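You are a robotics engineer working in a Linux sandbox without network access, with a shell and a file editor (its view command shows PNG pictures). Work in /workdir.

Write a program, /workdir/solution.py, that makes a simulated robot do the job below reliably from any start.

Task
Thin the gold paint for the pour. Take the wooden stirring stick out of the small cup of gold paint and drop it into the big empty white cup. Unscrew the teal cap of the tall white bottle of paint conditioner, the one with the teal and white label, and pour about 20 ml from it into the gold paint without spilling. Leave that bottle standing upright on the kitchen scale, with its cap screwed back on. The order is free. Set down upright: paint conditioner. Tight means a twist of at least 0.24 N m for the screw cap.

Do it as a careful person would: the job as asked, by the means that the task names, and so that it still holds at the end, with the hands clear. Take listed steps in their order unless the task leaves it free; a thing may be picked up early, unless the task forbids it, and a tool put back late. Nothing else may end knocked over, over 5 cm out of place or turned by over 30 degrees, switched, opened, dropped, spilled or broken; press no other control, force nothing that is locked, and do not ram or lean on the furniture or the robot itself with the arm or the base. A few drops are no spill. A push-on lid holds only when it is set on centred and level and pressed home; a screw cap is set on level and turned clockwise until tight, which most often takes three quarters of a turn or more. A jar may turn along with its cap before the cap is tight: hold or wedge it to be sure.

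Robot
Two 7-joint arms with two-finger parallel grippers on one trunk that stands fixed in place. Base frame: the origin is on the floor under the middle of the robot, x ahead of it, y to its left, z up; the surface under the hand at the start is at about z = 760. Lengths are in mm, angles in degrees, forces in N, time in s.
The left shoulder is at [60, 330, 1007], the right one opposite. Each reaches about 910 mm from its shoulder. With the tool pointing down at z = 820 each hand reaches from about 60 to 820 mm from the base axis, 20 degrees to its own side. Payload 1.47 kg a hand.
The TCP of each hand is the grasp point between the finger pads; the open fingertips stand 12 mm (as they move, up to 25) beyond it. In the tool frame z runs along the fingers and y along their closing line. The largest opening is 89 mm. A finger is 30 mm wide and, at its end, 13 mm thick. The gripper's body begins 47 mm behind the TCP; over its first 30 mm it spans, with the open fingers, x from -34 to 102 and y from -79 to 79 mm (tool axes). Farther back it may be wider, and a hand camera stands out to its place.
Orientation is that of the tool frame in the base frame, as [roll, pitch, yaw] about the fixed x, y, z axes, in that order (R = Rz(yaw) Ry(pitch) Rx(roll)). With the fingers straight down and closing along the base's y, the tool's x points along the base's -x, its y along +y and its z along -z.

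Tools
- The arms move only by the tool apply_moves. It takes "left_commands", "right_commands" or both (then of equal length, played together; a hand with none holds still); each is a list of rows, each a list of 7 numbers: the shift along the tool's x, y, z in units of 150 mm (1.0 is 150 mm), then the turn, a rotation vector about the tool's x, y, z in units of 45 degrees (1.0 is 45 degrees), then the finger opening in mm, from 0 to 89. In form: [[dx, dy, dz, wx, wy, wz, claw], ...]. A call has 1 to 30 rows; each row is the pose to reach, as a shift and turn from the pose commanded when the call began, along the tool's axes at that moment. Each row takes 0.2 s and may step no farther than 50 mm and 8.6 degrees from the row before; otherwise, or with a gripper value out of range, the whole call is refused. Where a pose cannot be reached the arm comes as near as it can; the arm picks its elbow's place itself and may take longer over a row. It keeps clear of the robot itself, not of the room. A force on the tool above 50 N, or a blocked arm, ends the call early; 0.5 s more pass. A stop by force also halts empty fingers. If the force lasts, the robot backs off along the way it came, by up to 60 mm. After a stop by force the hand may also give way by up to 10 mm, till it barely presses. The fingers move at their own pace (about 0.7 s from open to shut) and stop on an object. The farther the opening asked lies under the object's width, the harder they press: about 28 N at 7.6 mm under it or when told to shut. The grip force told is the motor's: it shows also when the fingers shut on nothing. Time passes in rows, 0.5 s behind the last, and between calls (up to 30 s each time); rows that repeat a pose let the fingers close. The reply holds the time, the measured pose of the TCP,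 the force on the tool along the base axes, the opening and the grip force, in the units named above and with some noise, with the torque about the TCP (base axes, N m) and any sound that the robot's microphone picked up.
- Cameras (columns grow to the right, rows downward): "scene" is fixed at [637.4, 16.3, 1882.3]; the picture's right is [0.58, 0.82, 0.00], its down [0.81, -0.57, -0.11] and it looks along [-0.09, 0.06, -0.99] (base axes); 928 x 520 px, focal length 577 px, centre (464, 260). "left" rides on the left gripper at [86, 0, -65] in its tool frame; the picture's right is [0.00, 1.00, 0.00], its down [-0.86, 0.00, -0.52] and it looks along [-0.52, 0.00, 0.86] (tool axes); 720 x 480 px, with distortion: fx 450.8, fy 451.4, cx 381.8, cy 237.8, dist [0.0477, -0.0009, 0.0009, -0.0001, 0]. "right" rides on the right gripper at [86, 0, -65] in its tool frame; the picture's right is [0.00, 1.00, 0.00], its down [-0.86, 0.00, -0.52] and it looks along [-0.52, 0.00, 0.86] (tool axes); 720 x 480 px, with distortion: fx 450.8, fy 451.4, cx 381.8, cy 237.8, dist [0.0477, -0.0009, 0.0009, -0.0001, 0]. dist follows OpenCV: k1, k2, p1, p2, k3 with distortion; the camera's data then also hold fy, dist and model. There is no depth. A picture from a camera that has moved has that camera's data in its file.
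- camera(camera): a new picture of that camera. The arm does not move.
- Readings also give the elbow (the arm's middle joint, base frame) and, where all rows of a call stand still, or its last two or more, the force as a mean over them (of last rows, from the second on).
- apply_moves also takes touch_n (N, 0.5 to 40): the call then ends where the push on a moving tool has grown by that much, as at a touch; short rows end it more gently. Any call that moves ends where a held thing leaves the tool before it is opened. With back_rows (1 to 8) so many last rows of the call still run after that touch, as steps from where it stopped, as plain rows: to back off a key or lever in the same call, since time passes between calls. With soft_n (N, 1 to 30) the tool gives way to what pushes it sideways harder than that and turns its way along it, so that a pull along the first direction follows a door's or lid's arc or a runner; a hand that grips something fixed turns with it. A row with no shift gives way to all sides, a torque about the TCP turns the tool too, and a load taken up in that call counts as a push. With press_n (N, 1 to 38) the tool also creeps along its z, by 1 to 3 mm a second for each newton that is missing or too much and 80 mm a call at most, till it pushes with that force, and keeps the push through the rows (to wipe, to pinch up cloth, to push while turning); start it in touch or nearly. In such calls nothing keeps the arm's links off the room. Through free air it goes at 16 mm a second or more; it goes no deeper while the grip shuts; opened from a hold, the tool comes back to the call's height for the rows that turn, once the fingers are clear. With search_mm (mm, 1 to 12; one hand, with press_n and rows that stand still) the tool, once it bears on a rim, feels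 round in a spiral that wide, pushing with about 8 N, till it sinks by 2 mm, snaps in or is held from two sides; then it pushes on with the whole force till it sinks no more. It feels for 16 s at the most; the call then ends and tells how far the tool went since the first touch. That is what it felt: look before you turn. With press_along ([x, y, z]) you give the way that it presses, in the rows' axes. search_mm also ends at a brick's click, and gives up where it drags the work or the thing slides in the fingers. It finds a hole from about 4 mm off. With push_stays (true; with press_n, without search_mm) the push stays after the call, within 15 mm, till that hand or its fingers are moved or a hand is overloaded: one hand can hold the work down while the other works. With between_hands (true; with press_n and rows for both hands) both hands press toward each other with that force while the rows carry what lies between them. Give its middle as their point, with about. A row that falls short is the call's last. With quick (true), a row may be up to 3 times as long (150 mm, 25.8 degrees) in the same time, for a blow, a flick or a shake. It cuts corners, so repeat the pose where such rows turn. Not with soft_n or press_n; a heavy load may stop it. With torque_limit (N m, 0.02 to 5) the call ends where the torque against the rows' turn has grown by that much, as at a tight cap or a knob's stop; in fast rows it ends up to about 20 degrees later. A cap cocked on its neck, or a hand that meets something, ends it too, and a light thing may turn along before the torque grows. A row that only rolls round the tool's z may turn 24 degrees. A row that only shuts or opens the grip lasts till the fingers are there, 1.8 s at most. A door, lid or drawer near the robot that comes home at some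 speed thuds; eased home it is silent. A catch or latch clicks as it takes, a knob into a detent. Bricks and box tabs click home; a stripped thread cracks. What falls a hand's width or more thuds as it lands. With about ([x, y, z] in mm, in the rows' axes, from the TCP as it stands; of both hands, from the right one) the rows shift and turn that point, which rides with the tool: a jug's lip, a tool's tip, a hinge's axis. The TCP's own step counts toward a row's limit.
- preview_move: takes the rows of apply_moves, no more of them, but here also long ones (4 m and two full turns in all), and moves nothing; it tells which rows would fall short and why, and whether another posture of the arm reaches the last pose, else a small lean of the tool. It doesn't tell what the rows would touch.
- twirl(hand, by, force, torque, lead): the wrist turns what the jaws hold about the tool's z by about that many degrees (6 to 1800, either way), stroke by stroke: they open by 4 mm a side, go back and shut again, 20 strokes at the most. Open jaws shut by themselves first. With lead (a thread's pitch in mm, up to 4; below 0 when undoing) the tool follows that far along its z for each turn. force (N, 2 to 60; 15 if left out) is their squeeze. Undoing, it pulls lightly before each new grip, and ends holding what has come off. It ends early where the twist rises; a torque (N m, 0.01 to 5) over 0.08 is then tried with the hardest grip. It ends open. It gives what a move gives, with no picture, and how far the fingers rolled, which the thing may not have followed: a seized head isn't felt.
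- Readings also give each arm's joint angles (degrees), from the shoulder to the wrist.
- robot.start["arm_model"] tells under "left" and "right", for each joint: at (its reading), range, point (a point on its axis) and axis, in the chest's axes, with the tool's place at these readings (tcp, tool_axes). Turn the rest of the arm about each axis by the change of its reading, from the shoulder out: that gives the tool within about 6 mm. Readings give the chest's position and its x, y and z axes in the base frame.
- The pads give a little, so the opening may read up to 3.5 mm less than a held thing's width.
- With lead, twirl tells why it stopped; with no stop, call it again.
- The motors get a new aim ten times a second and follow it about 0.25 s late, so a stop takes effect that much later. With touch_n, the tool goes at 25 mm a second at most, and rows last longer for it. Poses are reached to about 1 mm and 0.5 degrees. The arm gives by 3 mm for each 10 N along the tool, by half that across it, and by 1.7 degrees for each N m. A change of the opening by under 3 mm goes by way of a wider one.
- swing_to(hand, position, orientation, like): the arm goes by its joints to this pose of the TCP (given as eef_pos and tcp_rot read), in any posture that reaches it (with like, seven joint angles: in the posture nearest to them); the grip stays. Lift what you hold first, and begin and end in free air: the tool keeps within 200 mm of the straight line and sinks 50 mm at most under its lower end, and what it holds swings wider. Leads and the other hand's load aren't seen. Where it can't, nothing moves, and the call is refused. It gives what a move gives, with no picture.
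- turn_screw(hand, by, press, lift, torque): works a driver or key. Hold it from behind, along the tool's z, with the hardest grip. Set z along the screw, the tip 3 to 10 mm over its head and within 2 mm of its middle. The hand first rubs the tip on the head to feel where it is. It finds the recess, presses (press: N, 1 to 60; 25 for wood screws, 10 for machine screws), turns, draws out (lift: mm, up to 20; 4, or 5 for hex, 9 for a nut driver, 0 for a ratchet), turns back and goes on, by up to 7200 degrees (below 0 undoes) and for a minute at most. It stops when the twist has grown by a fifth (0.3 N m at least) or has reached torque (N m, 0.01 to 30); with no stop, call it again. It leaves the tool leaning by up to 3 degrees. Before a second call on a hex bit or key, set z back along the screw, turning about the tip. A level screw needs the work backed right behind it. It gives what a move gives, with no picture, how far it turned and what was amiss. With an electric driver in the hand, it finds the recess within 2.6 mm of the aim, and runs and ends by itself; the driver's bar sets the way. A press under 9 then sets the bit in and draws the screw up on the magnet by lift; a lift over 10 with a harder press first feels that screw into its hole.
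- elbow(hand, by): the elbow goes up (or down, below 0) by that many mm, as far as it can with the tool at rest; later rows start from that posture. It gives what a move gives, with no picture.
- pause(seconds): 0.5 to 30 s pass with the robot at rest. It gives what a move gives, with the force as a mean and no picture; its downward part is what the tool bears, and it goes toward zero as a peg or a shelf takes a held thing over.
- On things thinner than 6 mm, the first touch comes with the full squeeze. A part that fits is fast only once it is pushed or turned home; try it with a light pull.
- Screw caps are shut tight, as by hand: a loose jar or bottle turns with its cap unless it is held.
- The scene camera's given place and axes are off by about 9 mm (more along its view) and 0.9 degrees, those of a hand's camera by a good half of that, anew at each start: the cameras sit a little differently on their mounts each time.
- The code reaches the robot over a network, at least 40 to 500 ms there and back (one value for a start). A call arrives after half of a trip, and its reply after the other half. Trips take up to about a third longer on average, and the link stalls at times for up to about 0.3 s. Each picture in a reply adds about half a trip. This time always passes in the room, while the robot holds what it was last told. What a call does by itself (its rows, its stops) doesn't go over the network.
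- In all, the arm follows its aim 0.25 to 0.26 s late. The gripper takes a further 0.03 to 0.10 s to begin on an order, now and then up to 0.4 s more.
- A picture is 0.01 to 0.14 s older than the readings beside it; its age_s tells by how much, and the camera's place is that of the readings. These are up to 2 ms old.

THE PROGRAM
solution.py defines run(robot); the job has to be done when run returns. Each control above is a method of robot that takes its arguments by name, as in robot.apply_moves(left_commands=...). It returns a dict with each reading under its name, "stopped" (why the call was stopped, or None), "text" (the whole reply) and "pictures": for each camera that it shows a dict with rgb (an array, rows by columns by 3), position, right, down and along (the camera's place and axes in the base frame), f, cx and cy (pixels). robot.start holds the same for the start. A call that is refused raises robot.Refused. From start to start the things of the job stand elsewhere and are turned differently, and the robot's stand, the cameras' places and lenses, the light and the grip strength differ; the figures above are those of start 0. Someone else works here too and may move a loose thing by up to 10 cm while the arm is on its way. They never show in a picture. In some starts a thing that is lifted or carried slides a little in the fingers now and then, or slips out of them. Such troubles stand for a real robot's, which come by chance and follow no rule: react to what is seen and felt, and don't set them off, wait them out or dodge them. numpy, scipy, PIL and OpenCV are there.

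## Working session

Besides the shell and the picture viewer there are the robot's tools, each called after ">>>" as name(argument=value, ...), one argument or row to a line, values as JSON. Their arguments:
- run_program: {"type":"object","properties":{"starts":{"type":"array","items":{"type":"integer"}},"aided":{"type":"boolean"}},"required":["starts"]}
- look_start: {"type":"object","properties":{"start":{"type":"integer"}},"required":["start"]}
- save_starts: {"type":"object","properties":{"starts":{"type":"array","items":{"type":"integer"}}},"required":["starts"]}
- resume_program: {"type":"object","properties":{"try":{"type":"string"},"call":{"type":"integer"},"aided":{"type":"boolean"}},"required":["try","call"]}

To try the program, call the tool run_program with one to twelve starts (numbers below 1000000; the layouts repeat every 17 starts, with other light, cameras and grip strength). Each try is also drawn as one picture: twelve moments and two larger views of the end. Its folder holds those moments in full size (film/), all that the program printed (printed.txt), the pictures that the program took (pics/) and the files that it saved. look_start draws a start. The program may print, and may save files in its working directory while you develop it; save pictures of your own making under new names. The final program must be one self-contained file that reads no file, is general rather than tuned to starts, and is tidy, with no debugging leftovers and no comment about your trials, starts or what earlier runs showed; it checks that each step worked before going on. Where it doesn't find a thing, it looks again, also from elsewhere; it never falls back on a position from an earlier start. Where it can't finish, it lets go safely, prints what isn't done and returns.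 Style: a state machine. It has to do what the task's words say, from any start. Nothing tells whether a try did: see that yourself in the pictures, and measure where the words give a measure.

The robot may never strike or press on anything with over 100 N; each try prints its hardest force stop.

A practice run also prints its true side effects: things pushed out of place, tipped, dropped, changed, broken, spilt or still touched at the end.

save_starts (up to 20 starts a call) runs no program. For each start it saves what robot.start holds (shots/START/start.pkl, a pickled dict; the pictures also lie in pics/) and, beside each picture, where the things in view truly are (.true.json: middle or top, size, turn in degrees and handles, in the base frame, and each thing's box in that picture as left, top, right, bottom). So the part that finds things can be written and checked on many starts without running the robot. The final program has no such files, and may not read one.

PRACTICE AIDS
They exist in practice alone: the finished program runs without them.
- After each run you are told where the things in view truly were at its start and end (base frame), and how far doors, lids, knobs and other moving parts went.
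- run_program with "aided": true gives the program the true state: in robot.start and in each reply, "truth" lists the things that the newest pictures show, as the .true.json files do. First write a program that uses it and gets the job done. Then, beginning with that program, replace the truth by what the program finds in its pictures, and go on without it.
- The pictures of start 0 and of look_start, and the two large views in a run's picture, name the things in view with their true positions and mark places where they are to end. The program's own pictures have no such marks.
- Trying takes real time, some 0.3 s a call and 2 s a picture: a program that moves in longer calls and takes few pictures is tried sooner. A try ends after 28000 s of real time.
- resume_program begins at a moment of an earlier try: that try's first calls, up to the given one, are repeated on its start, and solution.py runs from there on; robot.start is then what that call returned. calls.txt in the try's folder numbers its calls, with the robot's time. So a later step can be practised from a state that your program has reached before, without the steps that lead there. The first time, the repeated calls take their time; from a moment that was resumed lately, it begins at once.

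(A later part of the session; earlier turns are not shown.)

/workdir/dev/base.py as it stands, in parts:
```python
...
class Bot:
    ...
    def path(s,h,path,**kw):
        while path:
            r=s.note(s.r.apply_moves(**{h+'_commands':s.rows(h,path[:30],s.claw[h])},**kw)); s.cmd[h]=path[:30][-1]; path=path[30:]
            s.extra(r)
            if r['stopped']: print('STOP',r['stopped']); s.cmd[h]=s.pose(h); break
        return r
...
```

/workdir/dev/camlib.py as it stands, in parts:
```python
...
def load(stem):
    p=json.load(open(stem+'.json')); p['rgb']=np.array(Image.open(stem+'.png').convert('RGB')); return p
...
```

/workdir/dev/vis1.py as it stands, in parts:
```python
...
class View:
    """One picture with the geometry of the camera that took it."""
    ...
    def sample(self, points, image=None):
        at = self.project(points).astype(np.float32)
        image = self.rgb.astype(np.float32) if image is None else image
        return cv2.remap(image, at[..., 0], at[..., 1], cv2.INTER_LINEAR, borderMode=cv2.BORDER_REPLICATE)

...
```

View /tmp/a.png

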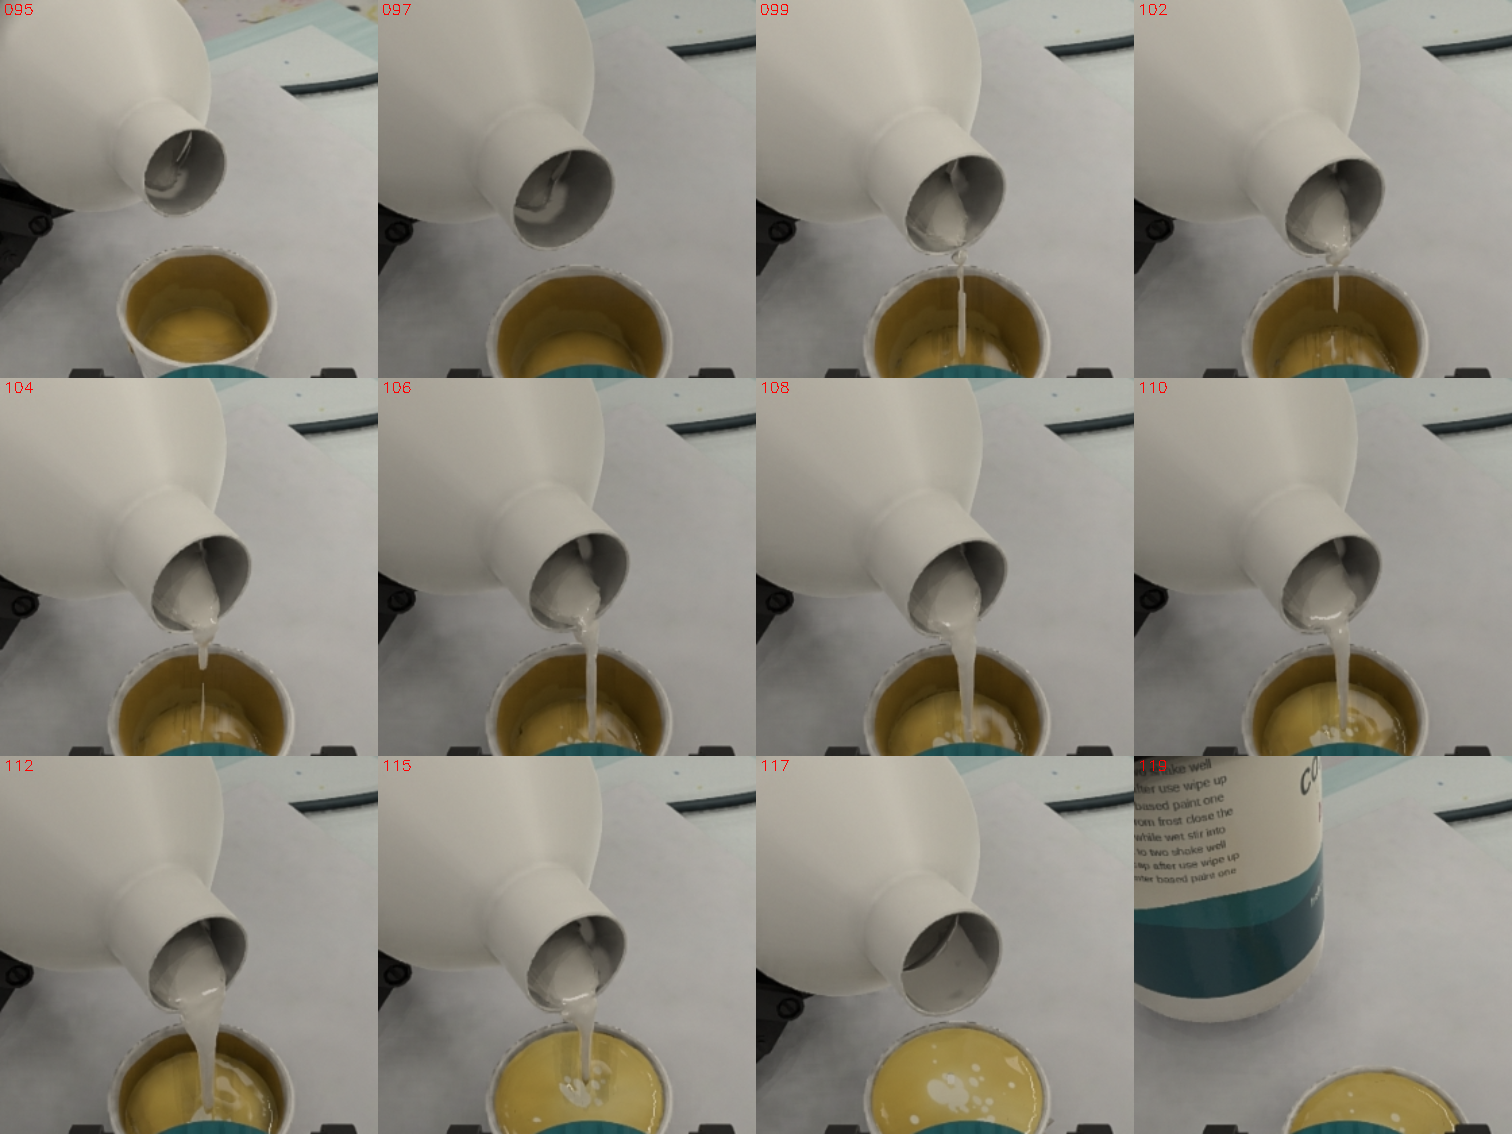

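```bash
mkdir -p /workdir/dev/src; cd /workdir/dev; cat > data.py <<'E'
import pickle,json,glob,numpy as np,cv2,sys,os,time
np.set_printoptions(precision=1,suppress=True,linewidth=200)
STARTS=sorted(int(os.path.basename(p)) for p in glob.glob('/workdir/shots/*'))
def shot(k):
    s=pickle.load(open(f'/workdir/shots/{k}/start.pkl','rb')); T={}
    for c in('scene','left','right'):
        d=json.load(open(f'/workdir/shots/{k}/pics/000_{c}.true.json'))
        for x in (d['things'] if isinstance(d,dict) else d): T[x['name']]=np.array(x.get('centre',x.get('top')))
    return s,T
def pk(f): return pickle.load(open(f,'rb'))
MOUNTS=pk('/workdir/dev/mounts.pkl')
def png(f):
    d=json.load(open(f[:-4]+'.json')); d['rgb']=cv2.imread(f)[...,::-1].copy(); return d
def mont(ims,cols,out='/tmp/a.png',sc=1):
    ims=[np.clip(i,0,255).astype(np.uint8) for i in ims]; ims=[np.dstack([i]*3) if i.ndim==2 else i for i in ims]
    h=max(i.shape[0] for i in ims); w=max(i.shape[1] for i in ims)
    ims=[np.pad(i,((0,h-i.shape[0]+2),(0,w-i.shape[1]+2),(0,0))) for i in ims]
    while len(ims)%cols: ims.append(ims[0]*0)
    m=np.vstack([np.hstack(ims[i:i+cols]) for i in range(0,len(ims),cols)])[...,::-1]
    cv2.imwrite(out,cv2.resize(m,None,fx=sc,fy=sc,interpolation=cv2.INTER_AREA if sc<1 else cv2.INTER_CUBIC))
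def label(im,t):
    im=np.ascontiguousarray(np.clip(im,0,255).astype(np.uint8)); im=np.dstack([im]*3) if im.ndim==2 else im
    cv2.putText(im,str(t),(2,12),0,0.45,(255,0,0),1); return im
E
python3 - <<'E'
from data import *
from vis1 import View
from base import *
s,T=shot(0)
print(json.load(open('/workdir/runs/007_start0/pics/095_right.json')))
for h in('left','right'):
    m=s['arm_model'][h]; print(h,m['at'],m['range'],np.round(m['axis'],2).tolist(),m['point'])
ims=[];ims2=[]
for k in STARTS:
    s,T=shot(k); v=View(s['pictures']['scene'])
    g=np.arange(80,-80,-1.); X,Y=np.meshgrid(g,g,indexing='ij'); c=T['big cup']
    ims.append(label(v.sample(np.stack([X+c[0],Y+c[1],X*0+878],-1)),k))
    def col(p): return v.sample(np.array([[p]],float))[0,0]
    w=np.percentile(v.rgb.reshape(-1,3),75,axis=0)
    if k%4==0: print(k,w,col(T['screw cap']+[0,0,9]),col(T['gold paint cup']+[0,0,29]))
mont(ims,10)
E
```

```text
{'position': [794.7, -34.1, 1030.4], 'right': [0.8186, -0.5744, 0.0007], 'down': [-0.4401, -0.6281, -0.6417], 'along': [0.3691, 0.5249, -0.767], 'f': 450.8, 'cx': 381.8, 'cy': 237.8, 'fy': 451.4, 'dist': [0.0477, -0.0009, 0.0009, -0.0001, 0], 'model': 'radial', 'age_s': 0.102}
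left [73.15, -42.53, -28.87, 118.02, -19.37, 100.16, -132.51] [[-175.0, 175.0], [-116.0, 118.0], [-175.0, 175.0], [-3.0, 181.0], [-175.0, 175.0], [-95.0, 178.0], [-175.0, 175.0]] [[0.0, 0.0, -1.0], [0.96, 0.29, 0.0], [0.2, -0.65, -0.74], [0.74, 0.59, -0.33], [-0.67, 0.73, -0.18], [0.74, 0.68, 0.0], [-0.0, 0.0, 1.0]] [[60.0, 330.0, 0.0], [60.0, 330.0, 0.0], [2.6, 519.6, 215.9], [36.7, 494.5, 247.0], [274.7, 272.8, 379.4], [274.7, 272.8, 379.4], [326.1, 216.8, 282.4]]
right [44.51, -14.04, -6.42, 106.29, -1.57, 87.65, -141.65] [[-175.0, 175.0], [-116.0, 118.0], [-175.0, 175.0], [-3.0, 181.0], [-175.0, 175.0], [-95.0, 178.0], [-175.0, 175.0]] [[0.0, 0.0, 1.0], [-0.7, 0.71, 0.0], [-0.17, -0.17, 0.97], [-0.62, 0.78, 0.03], [0.78, 0.62, -0.04], [-0.62, 0.78, -0.0], [0.0, -0.0, -1.0]] [[60.0, -330.0, 0.0], [60.0, -330.0, 0.0], [9.3, -379.8, 284.3], [49.5, -348.5, 296.9], [321.7, -135.9, 360.3], [321.7, -135.9, 360.3], [381.4, -88.8, 263.3]]
0 [173. 172. 168.] [40.72 90.59 95.  ] [168.99 140.43  71.3 ]
4 [204. 209. 213.] [204.55 203.77 190.05] [225.49 230.74 236.74]
8 [171. 180. 183.] [ 58.01 111.23 121.84] [197.31 182.31 120.66]
12 [188. 195. 194.] [ 48.41 109.66 118.53] [153.02 137.53  83.01]
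16 [185. 185. 183.] [ 74.91 120.28 129.28] [182.53 157.44  96.51]
100 [190. 184. 180.] [ 49.   101.94 107.94] [142.38 115.98  60.57]
104 [197. 202. 199.] [ 56.12 112.   118.56] [178.35 151.32  76.65]
108 [191. 188. 180.] [44.67 92.45 95.5 ] [193.79 162.    86.19]
112 [195. 187. 181.] [136.92 131.92 124.92] [150.11 116.58  51.89]
116 [193. 194. 192.] [157.17 157.13 153.13] [147.95 120.75  62.05]
```

View /tmp/a.png

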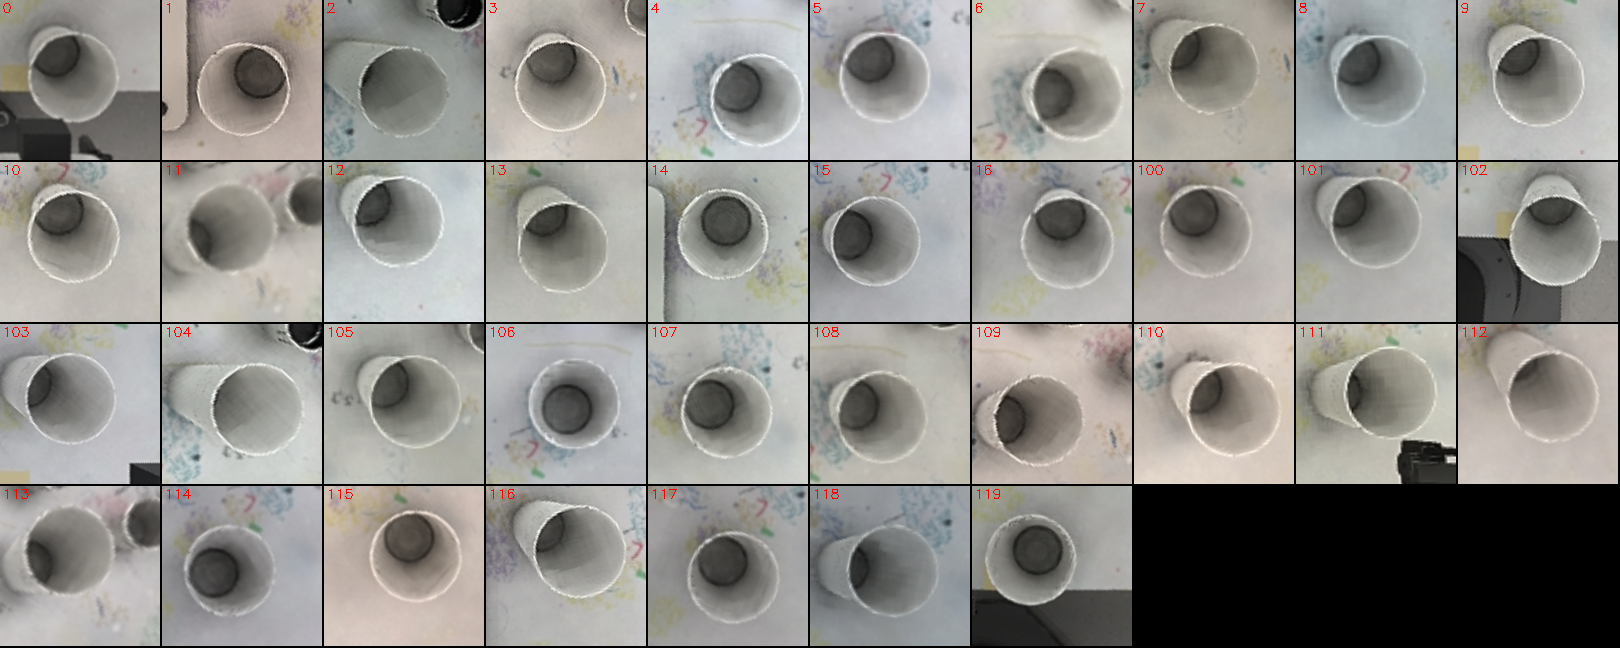

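```bash
cd /workdir/dev; cat > src/a_head.py <<'E'
"""Thin the gold paint: stick into the big cup, 20 ml of conditioner, bottle capped on the scale.

Lengths are in mm and angles in degrees, in the robot's base frame unless said otherwise.
"""
import warnings

import cv2
import numpy as np
from scipy.optimize import least_squares
from scipy.spatial.transform import Rotation

# The work place and the things in it.
TABLE = 760.0
TABLE_MIDDLE, TABLE_HALF = np.array([640.0, 0.0]), np.array([380.0, 660.0])
PAN = TABLE + 18
BIG_RIM, BIG_RADIUS = TABLE + 118, 44.0
CANVAS = TABLE + 40
GOLD_RIM, GOLD_RADIUS = CANVAS + 58, 26.0
STICK_LENGTH = 114.0
MOUTH_HEIGHT, MOUTH_RADIUS = 219.0, 13.0
CAP_TOP, CAP_RADIUS, CAP_HEIGHT = 222.0, 17.5, 18.0

UP = np.array([0.0, 0.0, 1.0])


# ---------------------------------------------------------------- geometry

def unit(vector):
    return np.asarray(vector, float) / np.linalg.norm(vector)


def turn(axis, angle):
    return Rotation.from_rotvec(unit(axis) * angle, degrees=True).as_matrix()


def frame(z, x):
    """The axes with this z and with x as near as can be to the given one."""
    z = unit(z)
    x = unit(x - z * np.dot(x, z))
    return np.column_stack([x, np.cross(z, x), z])


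def heading(azimuth, dip=0.0):
    """The direction with this azimuth that points dip degrees below the level."""
    azimuth, dip = np.radians([azimuth, dip])
    return np.array([np.cos(azimuth) * np.cos(dip), np.sin(azimuth) * np.cos(dip), -np.sin(dip)])


def bearing(vector):
    return np.degrees(np.arctan2(vector[1], vector[0]))


def angle_between(a, b):
    return np.degrees(np.arctan2(np.linalg.norm(np.cross(a, b)), np.dot(a, b)))


def at_height(point, z):
    return np.array([point[0], point[1], z], float)


def apart(a, b):
    """The level distance of two points."""
    return float(np.hypot(a[0] - b[0], a[1] - b[1]))


def circle(count, axes=np.eye(3)):
    angles = np.arange(count) * 2 * np.pi / count
    return np.outer(np.cos(angles), axes[:, 0]) + np.outer(np.sin(angles), axes[:, 1])


def pointing(azimuth, dip):
    """Tool axes with the fingers along a heading, closing level, the camera on top."""
    return frame(heading(azimuth, dip), heading(azimuth, dip - 90))

E
cat > src/b_vision.py <<'E'

# ---------------------------------------------------------------- pictures

class View:
    """One white-balanced picture with the geometry of the camera that took it."""

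    def __init__(self, picture, mount=np.zeros(6)):
        rgb = np.asarray(picture["rgb"], np.float32)
        pixels = rgb[::4, ::4].reshape(-1, 3)
        pale = pixels[(pixels.min(1) > 0.7 * pixels.max(1)) & (pixels.sum(1) >= np.median(pixels.sum(1)))]
        white = np.median(pale, axis=0) if len(pale) else np.full(3, 190.0)
        self.rgb = rgb * (190 / np.maximum(white, 1)).astype(np.float32)
        self.grey = self.rgb.mean(2)
        self.focal = np.array([picture["f"], picture.get("fy", picture["f"])], float)
        self.centre = np.array([picture["cx"], picture["cy"]], float)
        self.dist = np.array(picture.get("dist", np.zeros(5)), float)
        self.given = (np.array(picture["position"], float),
                      np.column_stack([picture["right"], picture["down"], picture["along"]]))
        self.remount(mount)

    def remount(self, mount):
        """Correct the camera's given pose by a shift and a turn in its own axes."""
        origin, axes = self.given
        self.origin = origin + axes @ mount[:3]
        self.axes = axes @ Rotation.from_rotvec(mount[3:], degrees=True).as_matrix()

    def project(self, points):
        local = (np.asarray(points, float) - self.origin) @ self.axes
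        depth = np.maximum(local[..., 2], 1.0)
        x, y = np.clip(local[..., 0] / depth, -3, 3), np.clip(local[..., 1] / depth, -3, 3)
        k1, k2, p1, p2, k3 = self.dist
        r2 = x * x + y * y
        gain = 1 + r2 * (k1 + r2 * (k2 + r2 * k3))
        bent = np.stack([x * gain + 2 * p1 * x * y + p2 * (r2 + 2 * x * x),
                         y * gain + p1 * (r2 + 2 * y * y) + 2 * p2 * x * y], -1)
        return bent * self.focal + self.centre

    def rays(self, pixels):
        flat = (np.asarray(pixels, float).reshape(-1, 1, 2) - self.centre) / self.focal
        flat = cv2.undistortPoints(flat, np.eye(3), self.dist).reshape(-1, 2)
        rays = np.column_stack([flat, np.ones(len(flat))]) @ self.axes.T
        return rays.reshape(np.shape(pixels)[:-1] + (3,))

    def on_level(self, pixels, z):
        rays = self.rays(pixels)
        return self.origin + rays * ((z - self.origin[2]) / rays[..., 2:])

    def pixel_size(self, point):
        return float(np.linalg.norm(point - self.origin) / self.focal[0])

    def sample(self, points, image=None):
        """The picture's values at a grid of points in space; zero outside the picture."""
        at = self.project(points).astype(np.float32)
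        return cv2.remap(self.grey if image is None else image, at[..., 0], at[..., 1], cv2.INTER_LINEAR)


def level_grid(near, reach, z, step):
    """Points on a level plane, x along the rows: round a point, or else over the whole table."""
    middle, half = (TABLE_MIDDLE, TABLE_HALF) if near is None else (near, (reach, reach))
    x, y = np.meshgrid(middle[0] + np.arange(-half[0], half[0] + step, step),
                       middle[1] + np.arange(-half[1], half[1] + step, step), indexing="ij")
    return np.stack([x, y, np.full_like(x, z)], -1)


def within(point, near, reach):
    if near is None:
        return bool(np.all(np.abs(point[:2] - TABLE_MIDDLE) < TABLE_HALF))
    return apart(point, near) < reach


def mount_error(views):
    """How a hand camera really sits, from the marks on the table in several of its views."""
    sift = cv2.SIFT_create(2500, contrastThreshold=0.012)
    marks = []
    for view in views:
        view.remount(np.zeros(6))
        points, looks = sift.detectAndCompute(np.clip(view.grey, 0, 255).astype(np.uint8), None)
        if len(points) > 20:
            marks.append((view, np.array([point.pt for point in points]), looks))
    pairs = []
    for k, (one, spots, looks) in enumerate(marks):
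        for other, other_spots, other_looks in marks[:k]:
            same = np.array([(a.queryIdx, a.trainIdx) for a, b in cv2.BFMatcher().knnMatch(looks, other_looks, k=2)
                             if a.distance < 0.8 * b.distance], int).reshape(-1, 2)
            if len(same):
                a, b = spots[same[:, 0]], other_spots[same[:, 1]]
                close = np.linalg.norm(one.on_level(a, TABLE) - other.on_level(b, TABLE), axis=1) < 40
                if close.any():
                    pairs.append((one, a[close], other, b[close]))
    if len(pairs) < 3:
        return None

    def misses(mount):
        for view in views:
            view.remount(mount)
        gaps = [(one.on_level(a, TABLE) - other.on_level(b, TABLE))[:, :2].ravel() for one, a, other, b in pairs]
        return np.concatenate(gaps + [mount / [10, 10, 10, 1, 1, 1]])

    mount = np.zeros(6)
    for scale in (4.0, 1.5, 0.6):
        mount = least_squares(misses, mount, loss="cauchy", f_scale=scale, x_scale=[1, 1, 1, 0.1, 0.1, 0.1]).x
    agreeing = np.linalg.norm(misses(mount).reshape(-1, 2), axis=1) < 1.2
    return mount if agreeing.sum() > 80 else None


# ---------------------------------------------------------------- finding things

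OUTLINE = circle(36)[:, :2].T


def teal(view):
    red, green, blue = cv2.split(cv2.GaussianBlur(view.rgb, (0, 0), 0.7))
    return (red < 0.7 * green) & (green - red > 9) & (blue > 0.88 * green) & (blue < 1.35 * green)


def gold(view):
    red, green, blue = cv2.split(cv2.GaussianBlur(view.rgb, (0, 0), 0.7))
    return (blue < 0.62 * red) & (red - blue > 22) & (green > 0.62 * red) & (green < 0.97 * red)


def blobs(mask, least):
    """Each patch of a mask as (middle, how far it reaches in each outline direction, area)."""
    for contour in cv2.findContours(mask.astype(np.uint8), cv2.RETR_EXTERNAL, cv2.CHAIN_APPROX_SIMPLE)[0]:
        area = cv2.contourArea(contour)
        if area >= least:
            points = contour[:, 0].astype(float)
            yield (points.min(0) + points.max(0)) / 2, (points @ OUTLINE).max(0) + 0.4, area


def fit_outline(view, extent, shape, guess):
    """Fit the convex outline of shape(numbers) to a patch; gives the numbers and the miss in pixels."""
    def misses(numbers):
        return (view.project(shape(numbers)) @ OUTLINE).max(0) - extent

    fit = least_squares(misses, guess, loss="soft_l1", f_scale=1.0, max_nfev=40)
    fit = least_squares(misses, fit.x, loss="cauchy", f_scale=1.0, max_nfev=40)
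    return fit.x, float(np.percentile(np.abs(fit.fun), 75))


def find_round(view, mask, shape, z, near, reach, slack):
    """The place at height z where a shape best fills a patch of the mask, or None."""
    best, best_miss = None, slack
    radius = np.ptp(shape[:, 0]) / 2
    for middle, extent, area in blobs(mask, 25):
        guess = view.on_level(middle, z + shape[:, 2].mean())
        size = radius / view.pixel_size(guess)
        if not within(guess, near, reach) or not 0.45 < area / (np.pi * size ** 2) < 3:
            continue
        place, miss = fit_outline(view, extent, lambda xy: shape + at_height(xy, z), guess[:2])
        if miss / (size + 8) < best_miss:
            best, best_miss = at_height(place, z), miss / (size + 8)
    return best


def cap_shape(axes=np.eye(3)):
    """The cap's two edges, about the middle of its top."""
    edge = circle(48, axes) * CAP_RADIUS
    return np.vstack([edge, edge - axes[:, 2] * CAP_HEIGHT])


def find_cap(view, near=None, reach=150, top=TABLE + CAP_TOP):
    return find_round(view, teal(view), cap_shape(), top, near, reach, 0.11)


def find_gold_cup(view, near=None, reach=150):
    """The middle of the rim of the small cup that is gold inside and stands on the bare canvas."""
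    mask = cv2.morphologyEx(gold(view).astype(np.uint8), cv2.MORPH_CLOSE, np.ones((3, 3), np.uint8))
    place = find_round(view, mask, circle(48) * (GOLD_RADIUS - 2.5), GOLD_RIM, near, reach, 0.13)
    return place


def find_big_cup(view, near=None, reach=150):
    """The middle of the big cup's rim: a light ring with a darker inside."""
    step = 2.0
    grid = level_grid(near, reach + BIG_RADIUS + 10, BIG_RIM, step)
    blur = max(0.5, 1.0 / view.pixel_size(grid.mean((0, 1))))
    plan = view.sample(grid, cv2.GaussianBlur(view.grey, (0, 0), blur))
    margin = int((BIG_RADIUS + 10) / step)

    def shifted(offset):
        shift = np.float32([[1, 0, -offset[1] / step], [0, 1, -offset[0] / step]])
        return cv2.warpAffine(plan, shift, plan.shape[::-1])[margin:-margin, margin:-margin]

    score = 0
    for way in circle(40):
        rim, inside, deep, outside = (shifted(way * (BIG_RADIUS + d)) for d in (0, -5.5, -14, 6))
        score = score + (np.tanh((rim - inside) / 6) + 0.5 * np.tanh((rim - deep) / 14)
                         + 0.5 * np.tanh((rim - outside) / 6)) * (deep > 25) / 80
    best = np.unravel_index(np.argmax(score), score.shape)
    find_big_cup.score = score
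    return grid[margin:-margin, margin:-margin][best] if score[best] > 0.5 else None
E
cat > mk.py <<'E'
import glob,sys
src=''.join(open(f).read() for f in sorted(glob.glob('/workdir/dev/src/*.py')))
open('/workdir/dev/sol.py','w').write(src)
E
cat > t7.py <<'E'
import mk; from data import *; import sol; from sol import *
for k in STARTS:
    s,T=shot(k); v=View(s['pictures']['scene']); t0=time.time()
    c=find_cap(v); t1=time.time(); g=find_gold_cup(v); t2=time.time(); b=find_big_cup(v); t3=time.time()
    sc=find_big_cup.score.copy(); i=np.unravel_index(sc.argmax(),sc.shape); m=sc.max(); sc[max(0,i[0]-12):i[0]+12,max(0,i[1]-12):i[1]+12]=0
    e=lambda p,n: None if p is None else (p-T[n])[:2]
    print(k,e(c,'screw cap'),e(g,'gold paint cup'),e(b,'big cup'),'%.2f %.2f'%(m,sc.max()),'%.2f %.2f %.2f'%(t1-t0,t2-t1,t3-t2))
E
python3 t7.py
```

```text
0 None [-4.1  1.1] [5. 7.] 0.97 0.51 0.05 0.05 0.36
1 [-16.4   6.9] [-6.9  6.1] [-9. -3.] 0.98 0.52 0.04 0.04 0.49
2 [-5.3 -1.8] [-9.2 -2.6] [-11.   3.] 0.79 0.53 0.02 0.02 0.31
3 [-2.2  3.9] [-3.8  2.7] [-5.  7.] 0.97 0.53 0.02 0.05 0.43
4 [-17.9 -23.4] [-17.8 -27.2] [-19. -30.] 0.86 0.55 0.02 0.03 0.28
5 None [-0.  -1.4] [4. 5.] 0.99 0.53 0.02 0.03 0.30
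6 [-17.  -16.6] [-11.2 -19.5] [-14. -21.] 0.75 0.53 0.03 0.03 0.25
7 [13.1 -2. ] [13.3 -2.8] [12.  0.] 0.86 0.55 0.01 0.01 0.31
8 None [-1.9 -5.5] [-1. -4.] 0.89 0.55 0.03 0.03 0.37
9 [ 0.4 -1.7] [-0.8 -1.2] [ 0. -1.] 0.91 0.58 0.02 0.04 0.34
10 [-2.4 11.6] [ 5.7 12.1] [6. 8.] 0.98 0.51 0.02 0.04 0.32
11 [10.9  9.7] [12.9 12.6] [16. 14.] 0.76 0.58 0.01 0.01 0.44
12 [11.6  4.5] [15.2 11.7] [22.  7.] 0.89 0.51 0.02 0.03 0.35
13 [2.1 1.7] [-2.4 -3.9] [-4.  2.] 0.86 0.52 0.01 0.03 0.27
14 [14.5  1.5] [8.1 1.3] [8. 5.] 1.00 0.50 0.02 0.03 0.27
15 [3.3 7.8] [-2.9 10.2] [ 2. 16.] 0.97 0.52 0.02 0.02 0.29
16 [ 4.6 -8.7] [  7.2 -15.2] [  2. -16.] 0.91 0.55 0.03 0.03 0.27
100 [5.9 9.6] [12.  12.9] [12.  8.] 0.98 0.50 0.02 0.03 0.31
101 [15.6 -1.8] [17.2  4. ] [20.  2.] 0.89 0.52 0.02 0.01 0.35
102 [ 10.3 -20.3] [  5.9 -28.5] [  5. -17.] 0.95 0.49 0.02 0.03 0.29
103 [6.6 9.1] [7.1 8.3] [ 5. 11.] 0.89 0.53 0.02 0.01 0.31
104 [ 0.7 -6.3] [  0.7 -11.6] [ -5. -13.] 0.81 0.53 0.02 0.02 0.31
105 [-6.4 -4.7] [ 0.3 -1.8] [ 3. -9.] 0.88 0.53 0.02 0.03 0.30
106 [  6.8 -10.4] [  0.4 -12.8] [ 1. -8.] 0.93 0.49 0.03 0.04 0.40
107 [-7.2 -1.7] [-10.1   0.2] [-8.  1.] 0.99 0.56 0.02 0.05 0.31
108 [-13.   11.2] [-9.8  7.6] [-12.   9.] 0.89 0.52 0.01 0.03 0.30
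109 [-12.2  12.8] [-13.5  11. ] [-16.  14.] 0.77 0.53 0.02 0.02 0.25
110 [-5.9 -7.7] [  0.3 -11.4] [ -7. -20.] 0.72 0.57 0.01 0.01 0.25
111 [11.3 -8.7] [ 15.5 -10.8] [ 12. -13.] 0.78 0.56 0.01 0.01 0.59
112 None [  7.4 -17.7] [  8. -14.] 0.94 0.52 0.03 0.02 0.33
113 [10.1  7.3] [14.5 12. ] [18. 14.] 0.75 0.52 0.02 0.04 0.32
114 [-4.6 10.5] [-5.6 12.8] [-4. 11.] 0.95 0.51 0.01 0.02 0.30
115 None [ 14.4 -15.3] [ 10. -12.] 1.00 0.52 0.02 0.03 0.39
116 [-384.6  728.8] [19.6 -6.1] [ 16. -13.] 0.86 0.57 0.02 0.02 0.37
117 [-9.2 -3.8] [-9.5 -7.2] [-10.  -6.] 1.00 0.54 0.03 0.04 0.38
118 [-10.9  -3.2] [-8.2  4.8] [-4. -2.] 0.91 0.50 0.02 0.02 0.31
119 [ 7.3 20. ] [ 6.8 18.5] [ 7. 21.] 1.00 0.53 0.04 0.02 0.46
```

```bash
cd /workdir/dev; cat > t8.py <<'E'
import mk; from data import *; import sol; from sol import *
ims=[]
for k in (0,5,8,112,115,116):
    s,T=shot(k); v=View(s['pictures']['scene']); u=v.project(T['screw cap']).astype(int)
    m=teal(v); sl=np.s_[max(0,u[1]-30):u[1]+30,max(0,u[0]-30):u[0]+30]
    ims+= [v.rgb[sl],m[sl]*255.]
    for mid,ext,area in blobs(m,25):
        g=v.on_level(mid,973); size=17.5/v.pixel_size(g)
        p,miss=fit_outline(v,ext,lambda xy:cap_shape()+at_height(xy,982),g[:2]); print(k,p-T['screw cap'][:2],round(area/np.pi/size**2,2),round(miss,2),round(size,1),v.rgb[int(mid[1]),int(mid[0])])
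mont(ims,6,sc=4)
E
python3 t8.py
```

```text
0 [ 4.1 -0.6] 0.81 2.23 10.8 [ 43.9  99.4 107.4]
5 [ 9.4 -2.1] 0.88 1.84 8.5 [ 44.4  98.3 107.2]
8 [ 0.1 -5.9] 0.95 1.77 8.0 [ 62.2 116.1 123.6]
112 [ 17.7 -23.5] 0.96 2.41 8.8 [ 80.9 128.  135.4]
115 [ 14.7 -13.3] 0.85 2.29 9.7 [ 49.4  97.5 103.8]
116 [-384.6  728.8] 1.1 0.91 10.7 [ 69.9 115.6 124.7]
```

View /tmp/a.png

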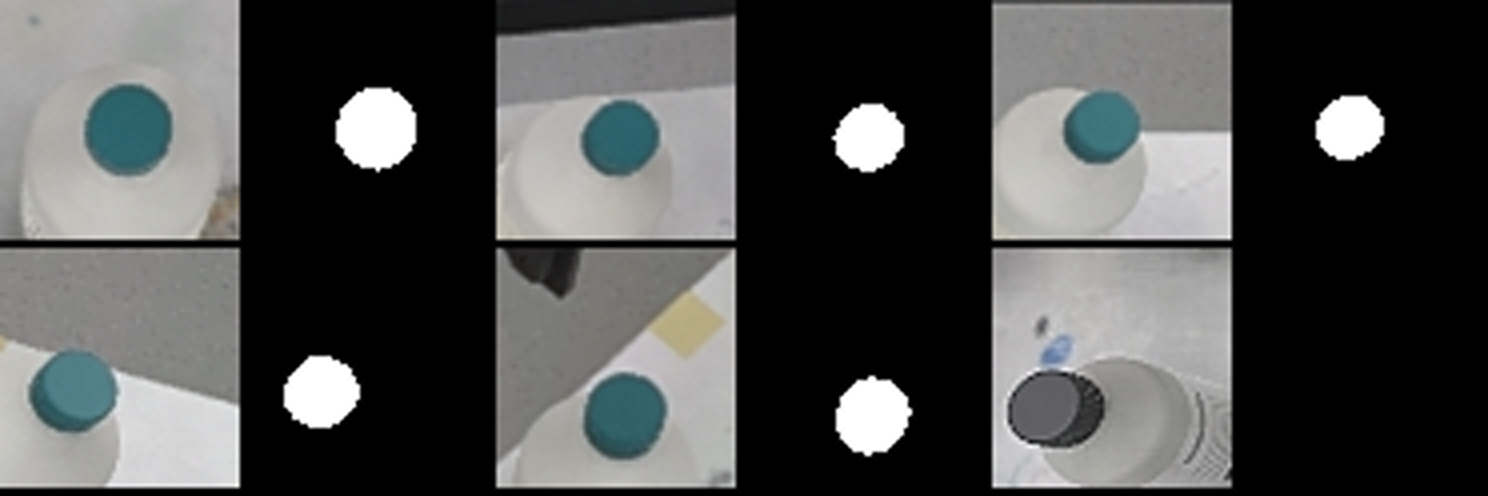

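```bash
cd /workdir/dev; python3 - <<'E'
import re
s=open('src/b_vision.py').read()
a=s.index('def fit_outline'); b=s.index('def find_round')
s=s[:a]+'''def fit_outline(view, extent, shape, guess):
    """Fit the convex outline of shape(numbers) to a patch; gives the numbers and the miss in pixels."""
    def misses(numbers):
        blur = numbers[-1]
        return np.append((view.project(shape(numbers[:-1])) @ OUTLINE).max(0) - extent - blur, blur - 0.5)

    numbers = np.append(guess, 0.5)
    for loss in ("soft_l1", "cauchy"):
        numbers = least_squares(misses, numbers, loss=loss, max_nfev=40).x
    return numbers[:-1], float(np.percentile(np.abs(misses(numbers)), 75) + 0.25 * abs(numbers[-1] - 0.5))


'''+s[b:]
s=s.replace('(red < 0.7 * green) & (green - red > 9)','(red < 0.74 * green) & (green - red > 9)').replace('score[best] > 0.5','score[best] > 0.64')
s=s.replace("            best, best_miss = at_height(place, z), miss / (size + 8)\n","            best, best_miss = at_height(place, z), miss / (size + 8)\n    find_round.miss = best_miss\n")
s+='''

def scale_pattern(x, y):
    """How light the scale is at these places, from its pan's middle; x leads away from the display."""
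    corner = np.hypot(np.maximum(np.abs(x + 18) - 94, 0), np.maximum(np.abs(y) - 69, 0)) - 16
    shade = np.where(corner < 0, 1.0, 0.72 + 0.02 * np.minimum(corner, 12))
    shade[(np.abs(x - DISPLAY[0]) < 13) & (np.abs(y - DISPLAY[1]) < 30)] = 0.62
    shade[np.hypot(x - BUTTON[0], y - BUTTON[1]) < 9] = 0.3
    return shade
'''
s=s.replace('OUTLINE = circle','DISPLAY, BUTTON = np.array([-104.0, 0.0]), np.array([-104.0, -55.0])\nOUTLINE = circle')
open('src/b_vision.py','w').write(s)
s=open('data.py').read()
s=s.replace("    return s,T\n","    T['screw cap']=T['paint conditioner bottle']+[0,0,104]\n    return s,T\n")
s+='''
def truth(p,n):
    x=p['truth'][n]; return np.array(x.get('centre',x.get('top')))
'''
open('data.py','w').write(s)
s=open('t7.py').read()
s=s.replace("c=find_cap(v);","c=find_cap(v); m1=find_round.miss;").replace("g=find_gold_cup(v);","g=find_gold_cup(v); m2=find_round.miss;").replace("'%.2f %.2f %.2f'%(t1-t0,t2-t1,t3-t2)","'%.3f %.3f'%(m1,m2)")
open('t7.py','w').write(s)
E
python3 t7.py | awk '{print}' | cut -c1-100; cat > t8.py <<'E'
import mk; from data import *; import sol; from sol import *
ims=[]
for k,f in ((14,'14_scale'),(14,'12_big'),(3,'14_scale'),(11,'14_scale')):
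    p=pk(f'../runs/008_start{k}/{f}.pkl'); v=View(p,MOUNTS[k,'right'][:6]); S=truth(p,'kitchen scale pan'); print(MOUNTS[k,'right'])
    G=level_grid(S,150,778,0.5); im=v.sample(G,v.rgb); im[::40,::4]=0; im[::4,20::40]=0; im[300]=[255,0,0]; im[:,300]=[255,0,0]
    ims.append(im[::-1,::-1])
G=level_grid([0,0],150,0,0.5); ims.append(scale_pattern(G[...,0],G[...,1])[::-1,::-1]*200)
mont(ims,3,sc=0.85)
E
python3 t8.py
```

```text
0 [2.7 0.5] [-4.1  1.1] [5. 7.] 0.97 0.51 0.023 0.023
1 [-16.5   7. ] [-6.9  6. ] [-9. -3.] 0.98 0.52 0.014 0.030
2 [-5.4 -1.8] [-9.5 -2.5] [-11.   3.] 0.79 0.53 0.016 0.023
3 [-2.3  3.8] [-3.9  2.7] [-5.  7.] 0.97 0.53 0.011 0.032
4 [-18.4 -23.4] [-17.8 -27.2] [-19. -30.] 0.86 0.55 0.012 0.024
5 [ 8.1 -1.3] [-0.  -1.4] [4. 5.] 0.99 0.53 0.025 0.018
6 [-15.8 -16.2] [-11.2 -19.5] [-14. -21.] 0.75 0.53 0.022 0.021
7 [14.1 -2.7] [13.2 -2.8] [12.  0.] 0.86 0.55 0.018 0.019
8 [ 1.2 -6.7] [-1.8 -5.5] [-1. -4.] 0.89 0.55 0.017 0.021
9 [ 0.3 -1.8] [-1.  -1.3] [ 0. -1.] 0.91 0.58 0.020 0.026
10 [-2.2 11.6] [ 5.6 12.1] [6. 8.] 0.98 0.51 0.013 0.028
11 [10.9 10.2] [13.  12.7] [16. 14.] 0.76 0.58 0.013 0.011
12 [11.5  4.5] [15.1 11.6] [22.  7.] 0.89 0.51 0.017 0.027
13 [2.2 1.7] [-2.5 -4. ] [-4.  2.] 0.86 0.52 0.015 0.024
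14 [14.3  1.6] [7.9 1.2] [8. 5.] 1.00 0.50 0.012 0.029
15 [2.6 8.4] [-2.9 10.2] [ 2. 16.] 0.97 0.52 0.019 0.021
16 [ 4.8 -9.2] [  7.2 -15.2] [  2. -16.] 0.91 0.55 0.019 0.026
100 [6.1 9.5] [11.9 12.9] [12.  8.] 0.98 0.50 0.016 0.022
101 [14.4 -0.9] [17.1  4. ] [20.  2.] 0.89 0.52 0.026 0.025
102 [ 10.4 -20.5] [  5.8 -28.4] [  5. -17.] 0.95 0.49 0.015 0.027
103 [6.1 9.5] [7.  8.2] [ 5. 11.] 0.89 0.53 0.017 0.027
104 [ 1.3 -6.1] [  0.6 -11.7] [ -5. -13.] 0.81 0.53 0.014 0.024
105 [-6.5 -4.7] [ 0.1 -1.9] [ 3. -9.] 0.88 0.53 0.013 0.027
106 [  6.9 -12.1] [  0.4 -12.8] [ 1. -8.] 0.93 0.49 0.019 0.022
107 [-7.7 -0.6] [-10.2   0.2] [-8.  1.] 0.99 0.56 0.020 0.022
108 [-12.7  11.1] [-9.8  7.6] [-12.   9.] 0.89 0.52 0.013 0.018
109 [-12.2  13.2] [-13.6  11.1] [-16.  14.] 0.77 0.53 0.020 0.025
110 [-5.7 -7.6] [  0.3 -11.4] [ -7. -20.] 0.72 0.57 0.017 0.024
111 [11.1 -8.5] [ 15.3 -10.8] [ 12. -13.] 0.78 0.56 0.012 0.030
112 [ 16.4 -21.1] [  7.3 -17.7] [  8. -14.] 0.94 0.52 0.024 0.020
113 [9.4 8.3] [14.5 12. ] [18. 14.] 0.75 0.52 0.018 0.018
114 [-4.4 11.8] [-5.6 12.7] [-4. 11.] 0.95 0.51 0.026 0.017
115 [ 16.3 -14.8] [ 14.3 -15.3] [ 10. -12.] 1.00 0.52 0.023 0.030
116 [ 5.2 -5.2] [18.6 -6.3] [ 16. -13.] 0.86 0.57 0.013 0.030
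117 [-8.7 -4.5] [-9.5 -7.2] [-10.  -6.] 1.00 0.54 0.017 0.023
118 [-11.   -3.2] [-8.3  4.8] [-4. -2.] 0.91 0.50 0.012 0.019
119 [ 7.3 18.4] [ 6.7 18.5] [ 7. 21.] 1.00 0.53 0.015 0.020
[ 3.6 -3.5 -7.   0.4 -0.8 -0.3]
[ 3.6 -3.5 -7.   0.4 -0.8 -0.3]
[-2.6 -1.7 -7.   0.3  0.  -0.3]
[-2.2  2.9 -7.4 -0.3 -0.1 -0.2]
```

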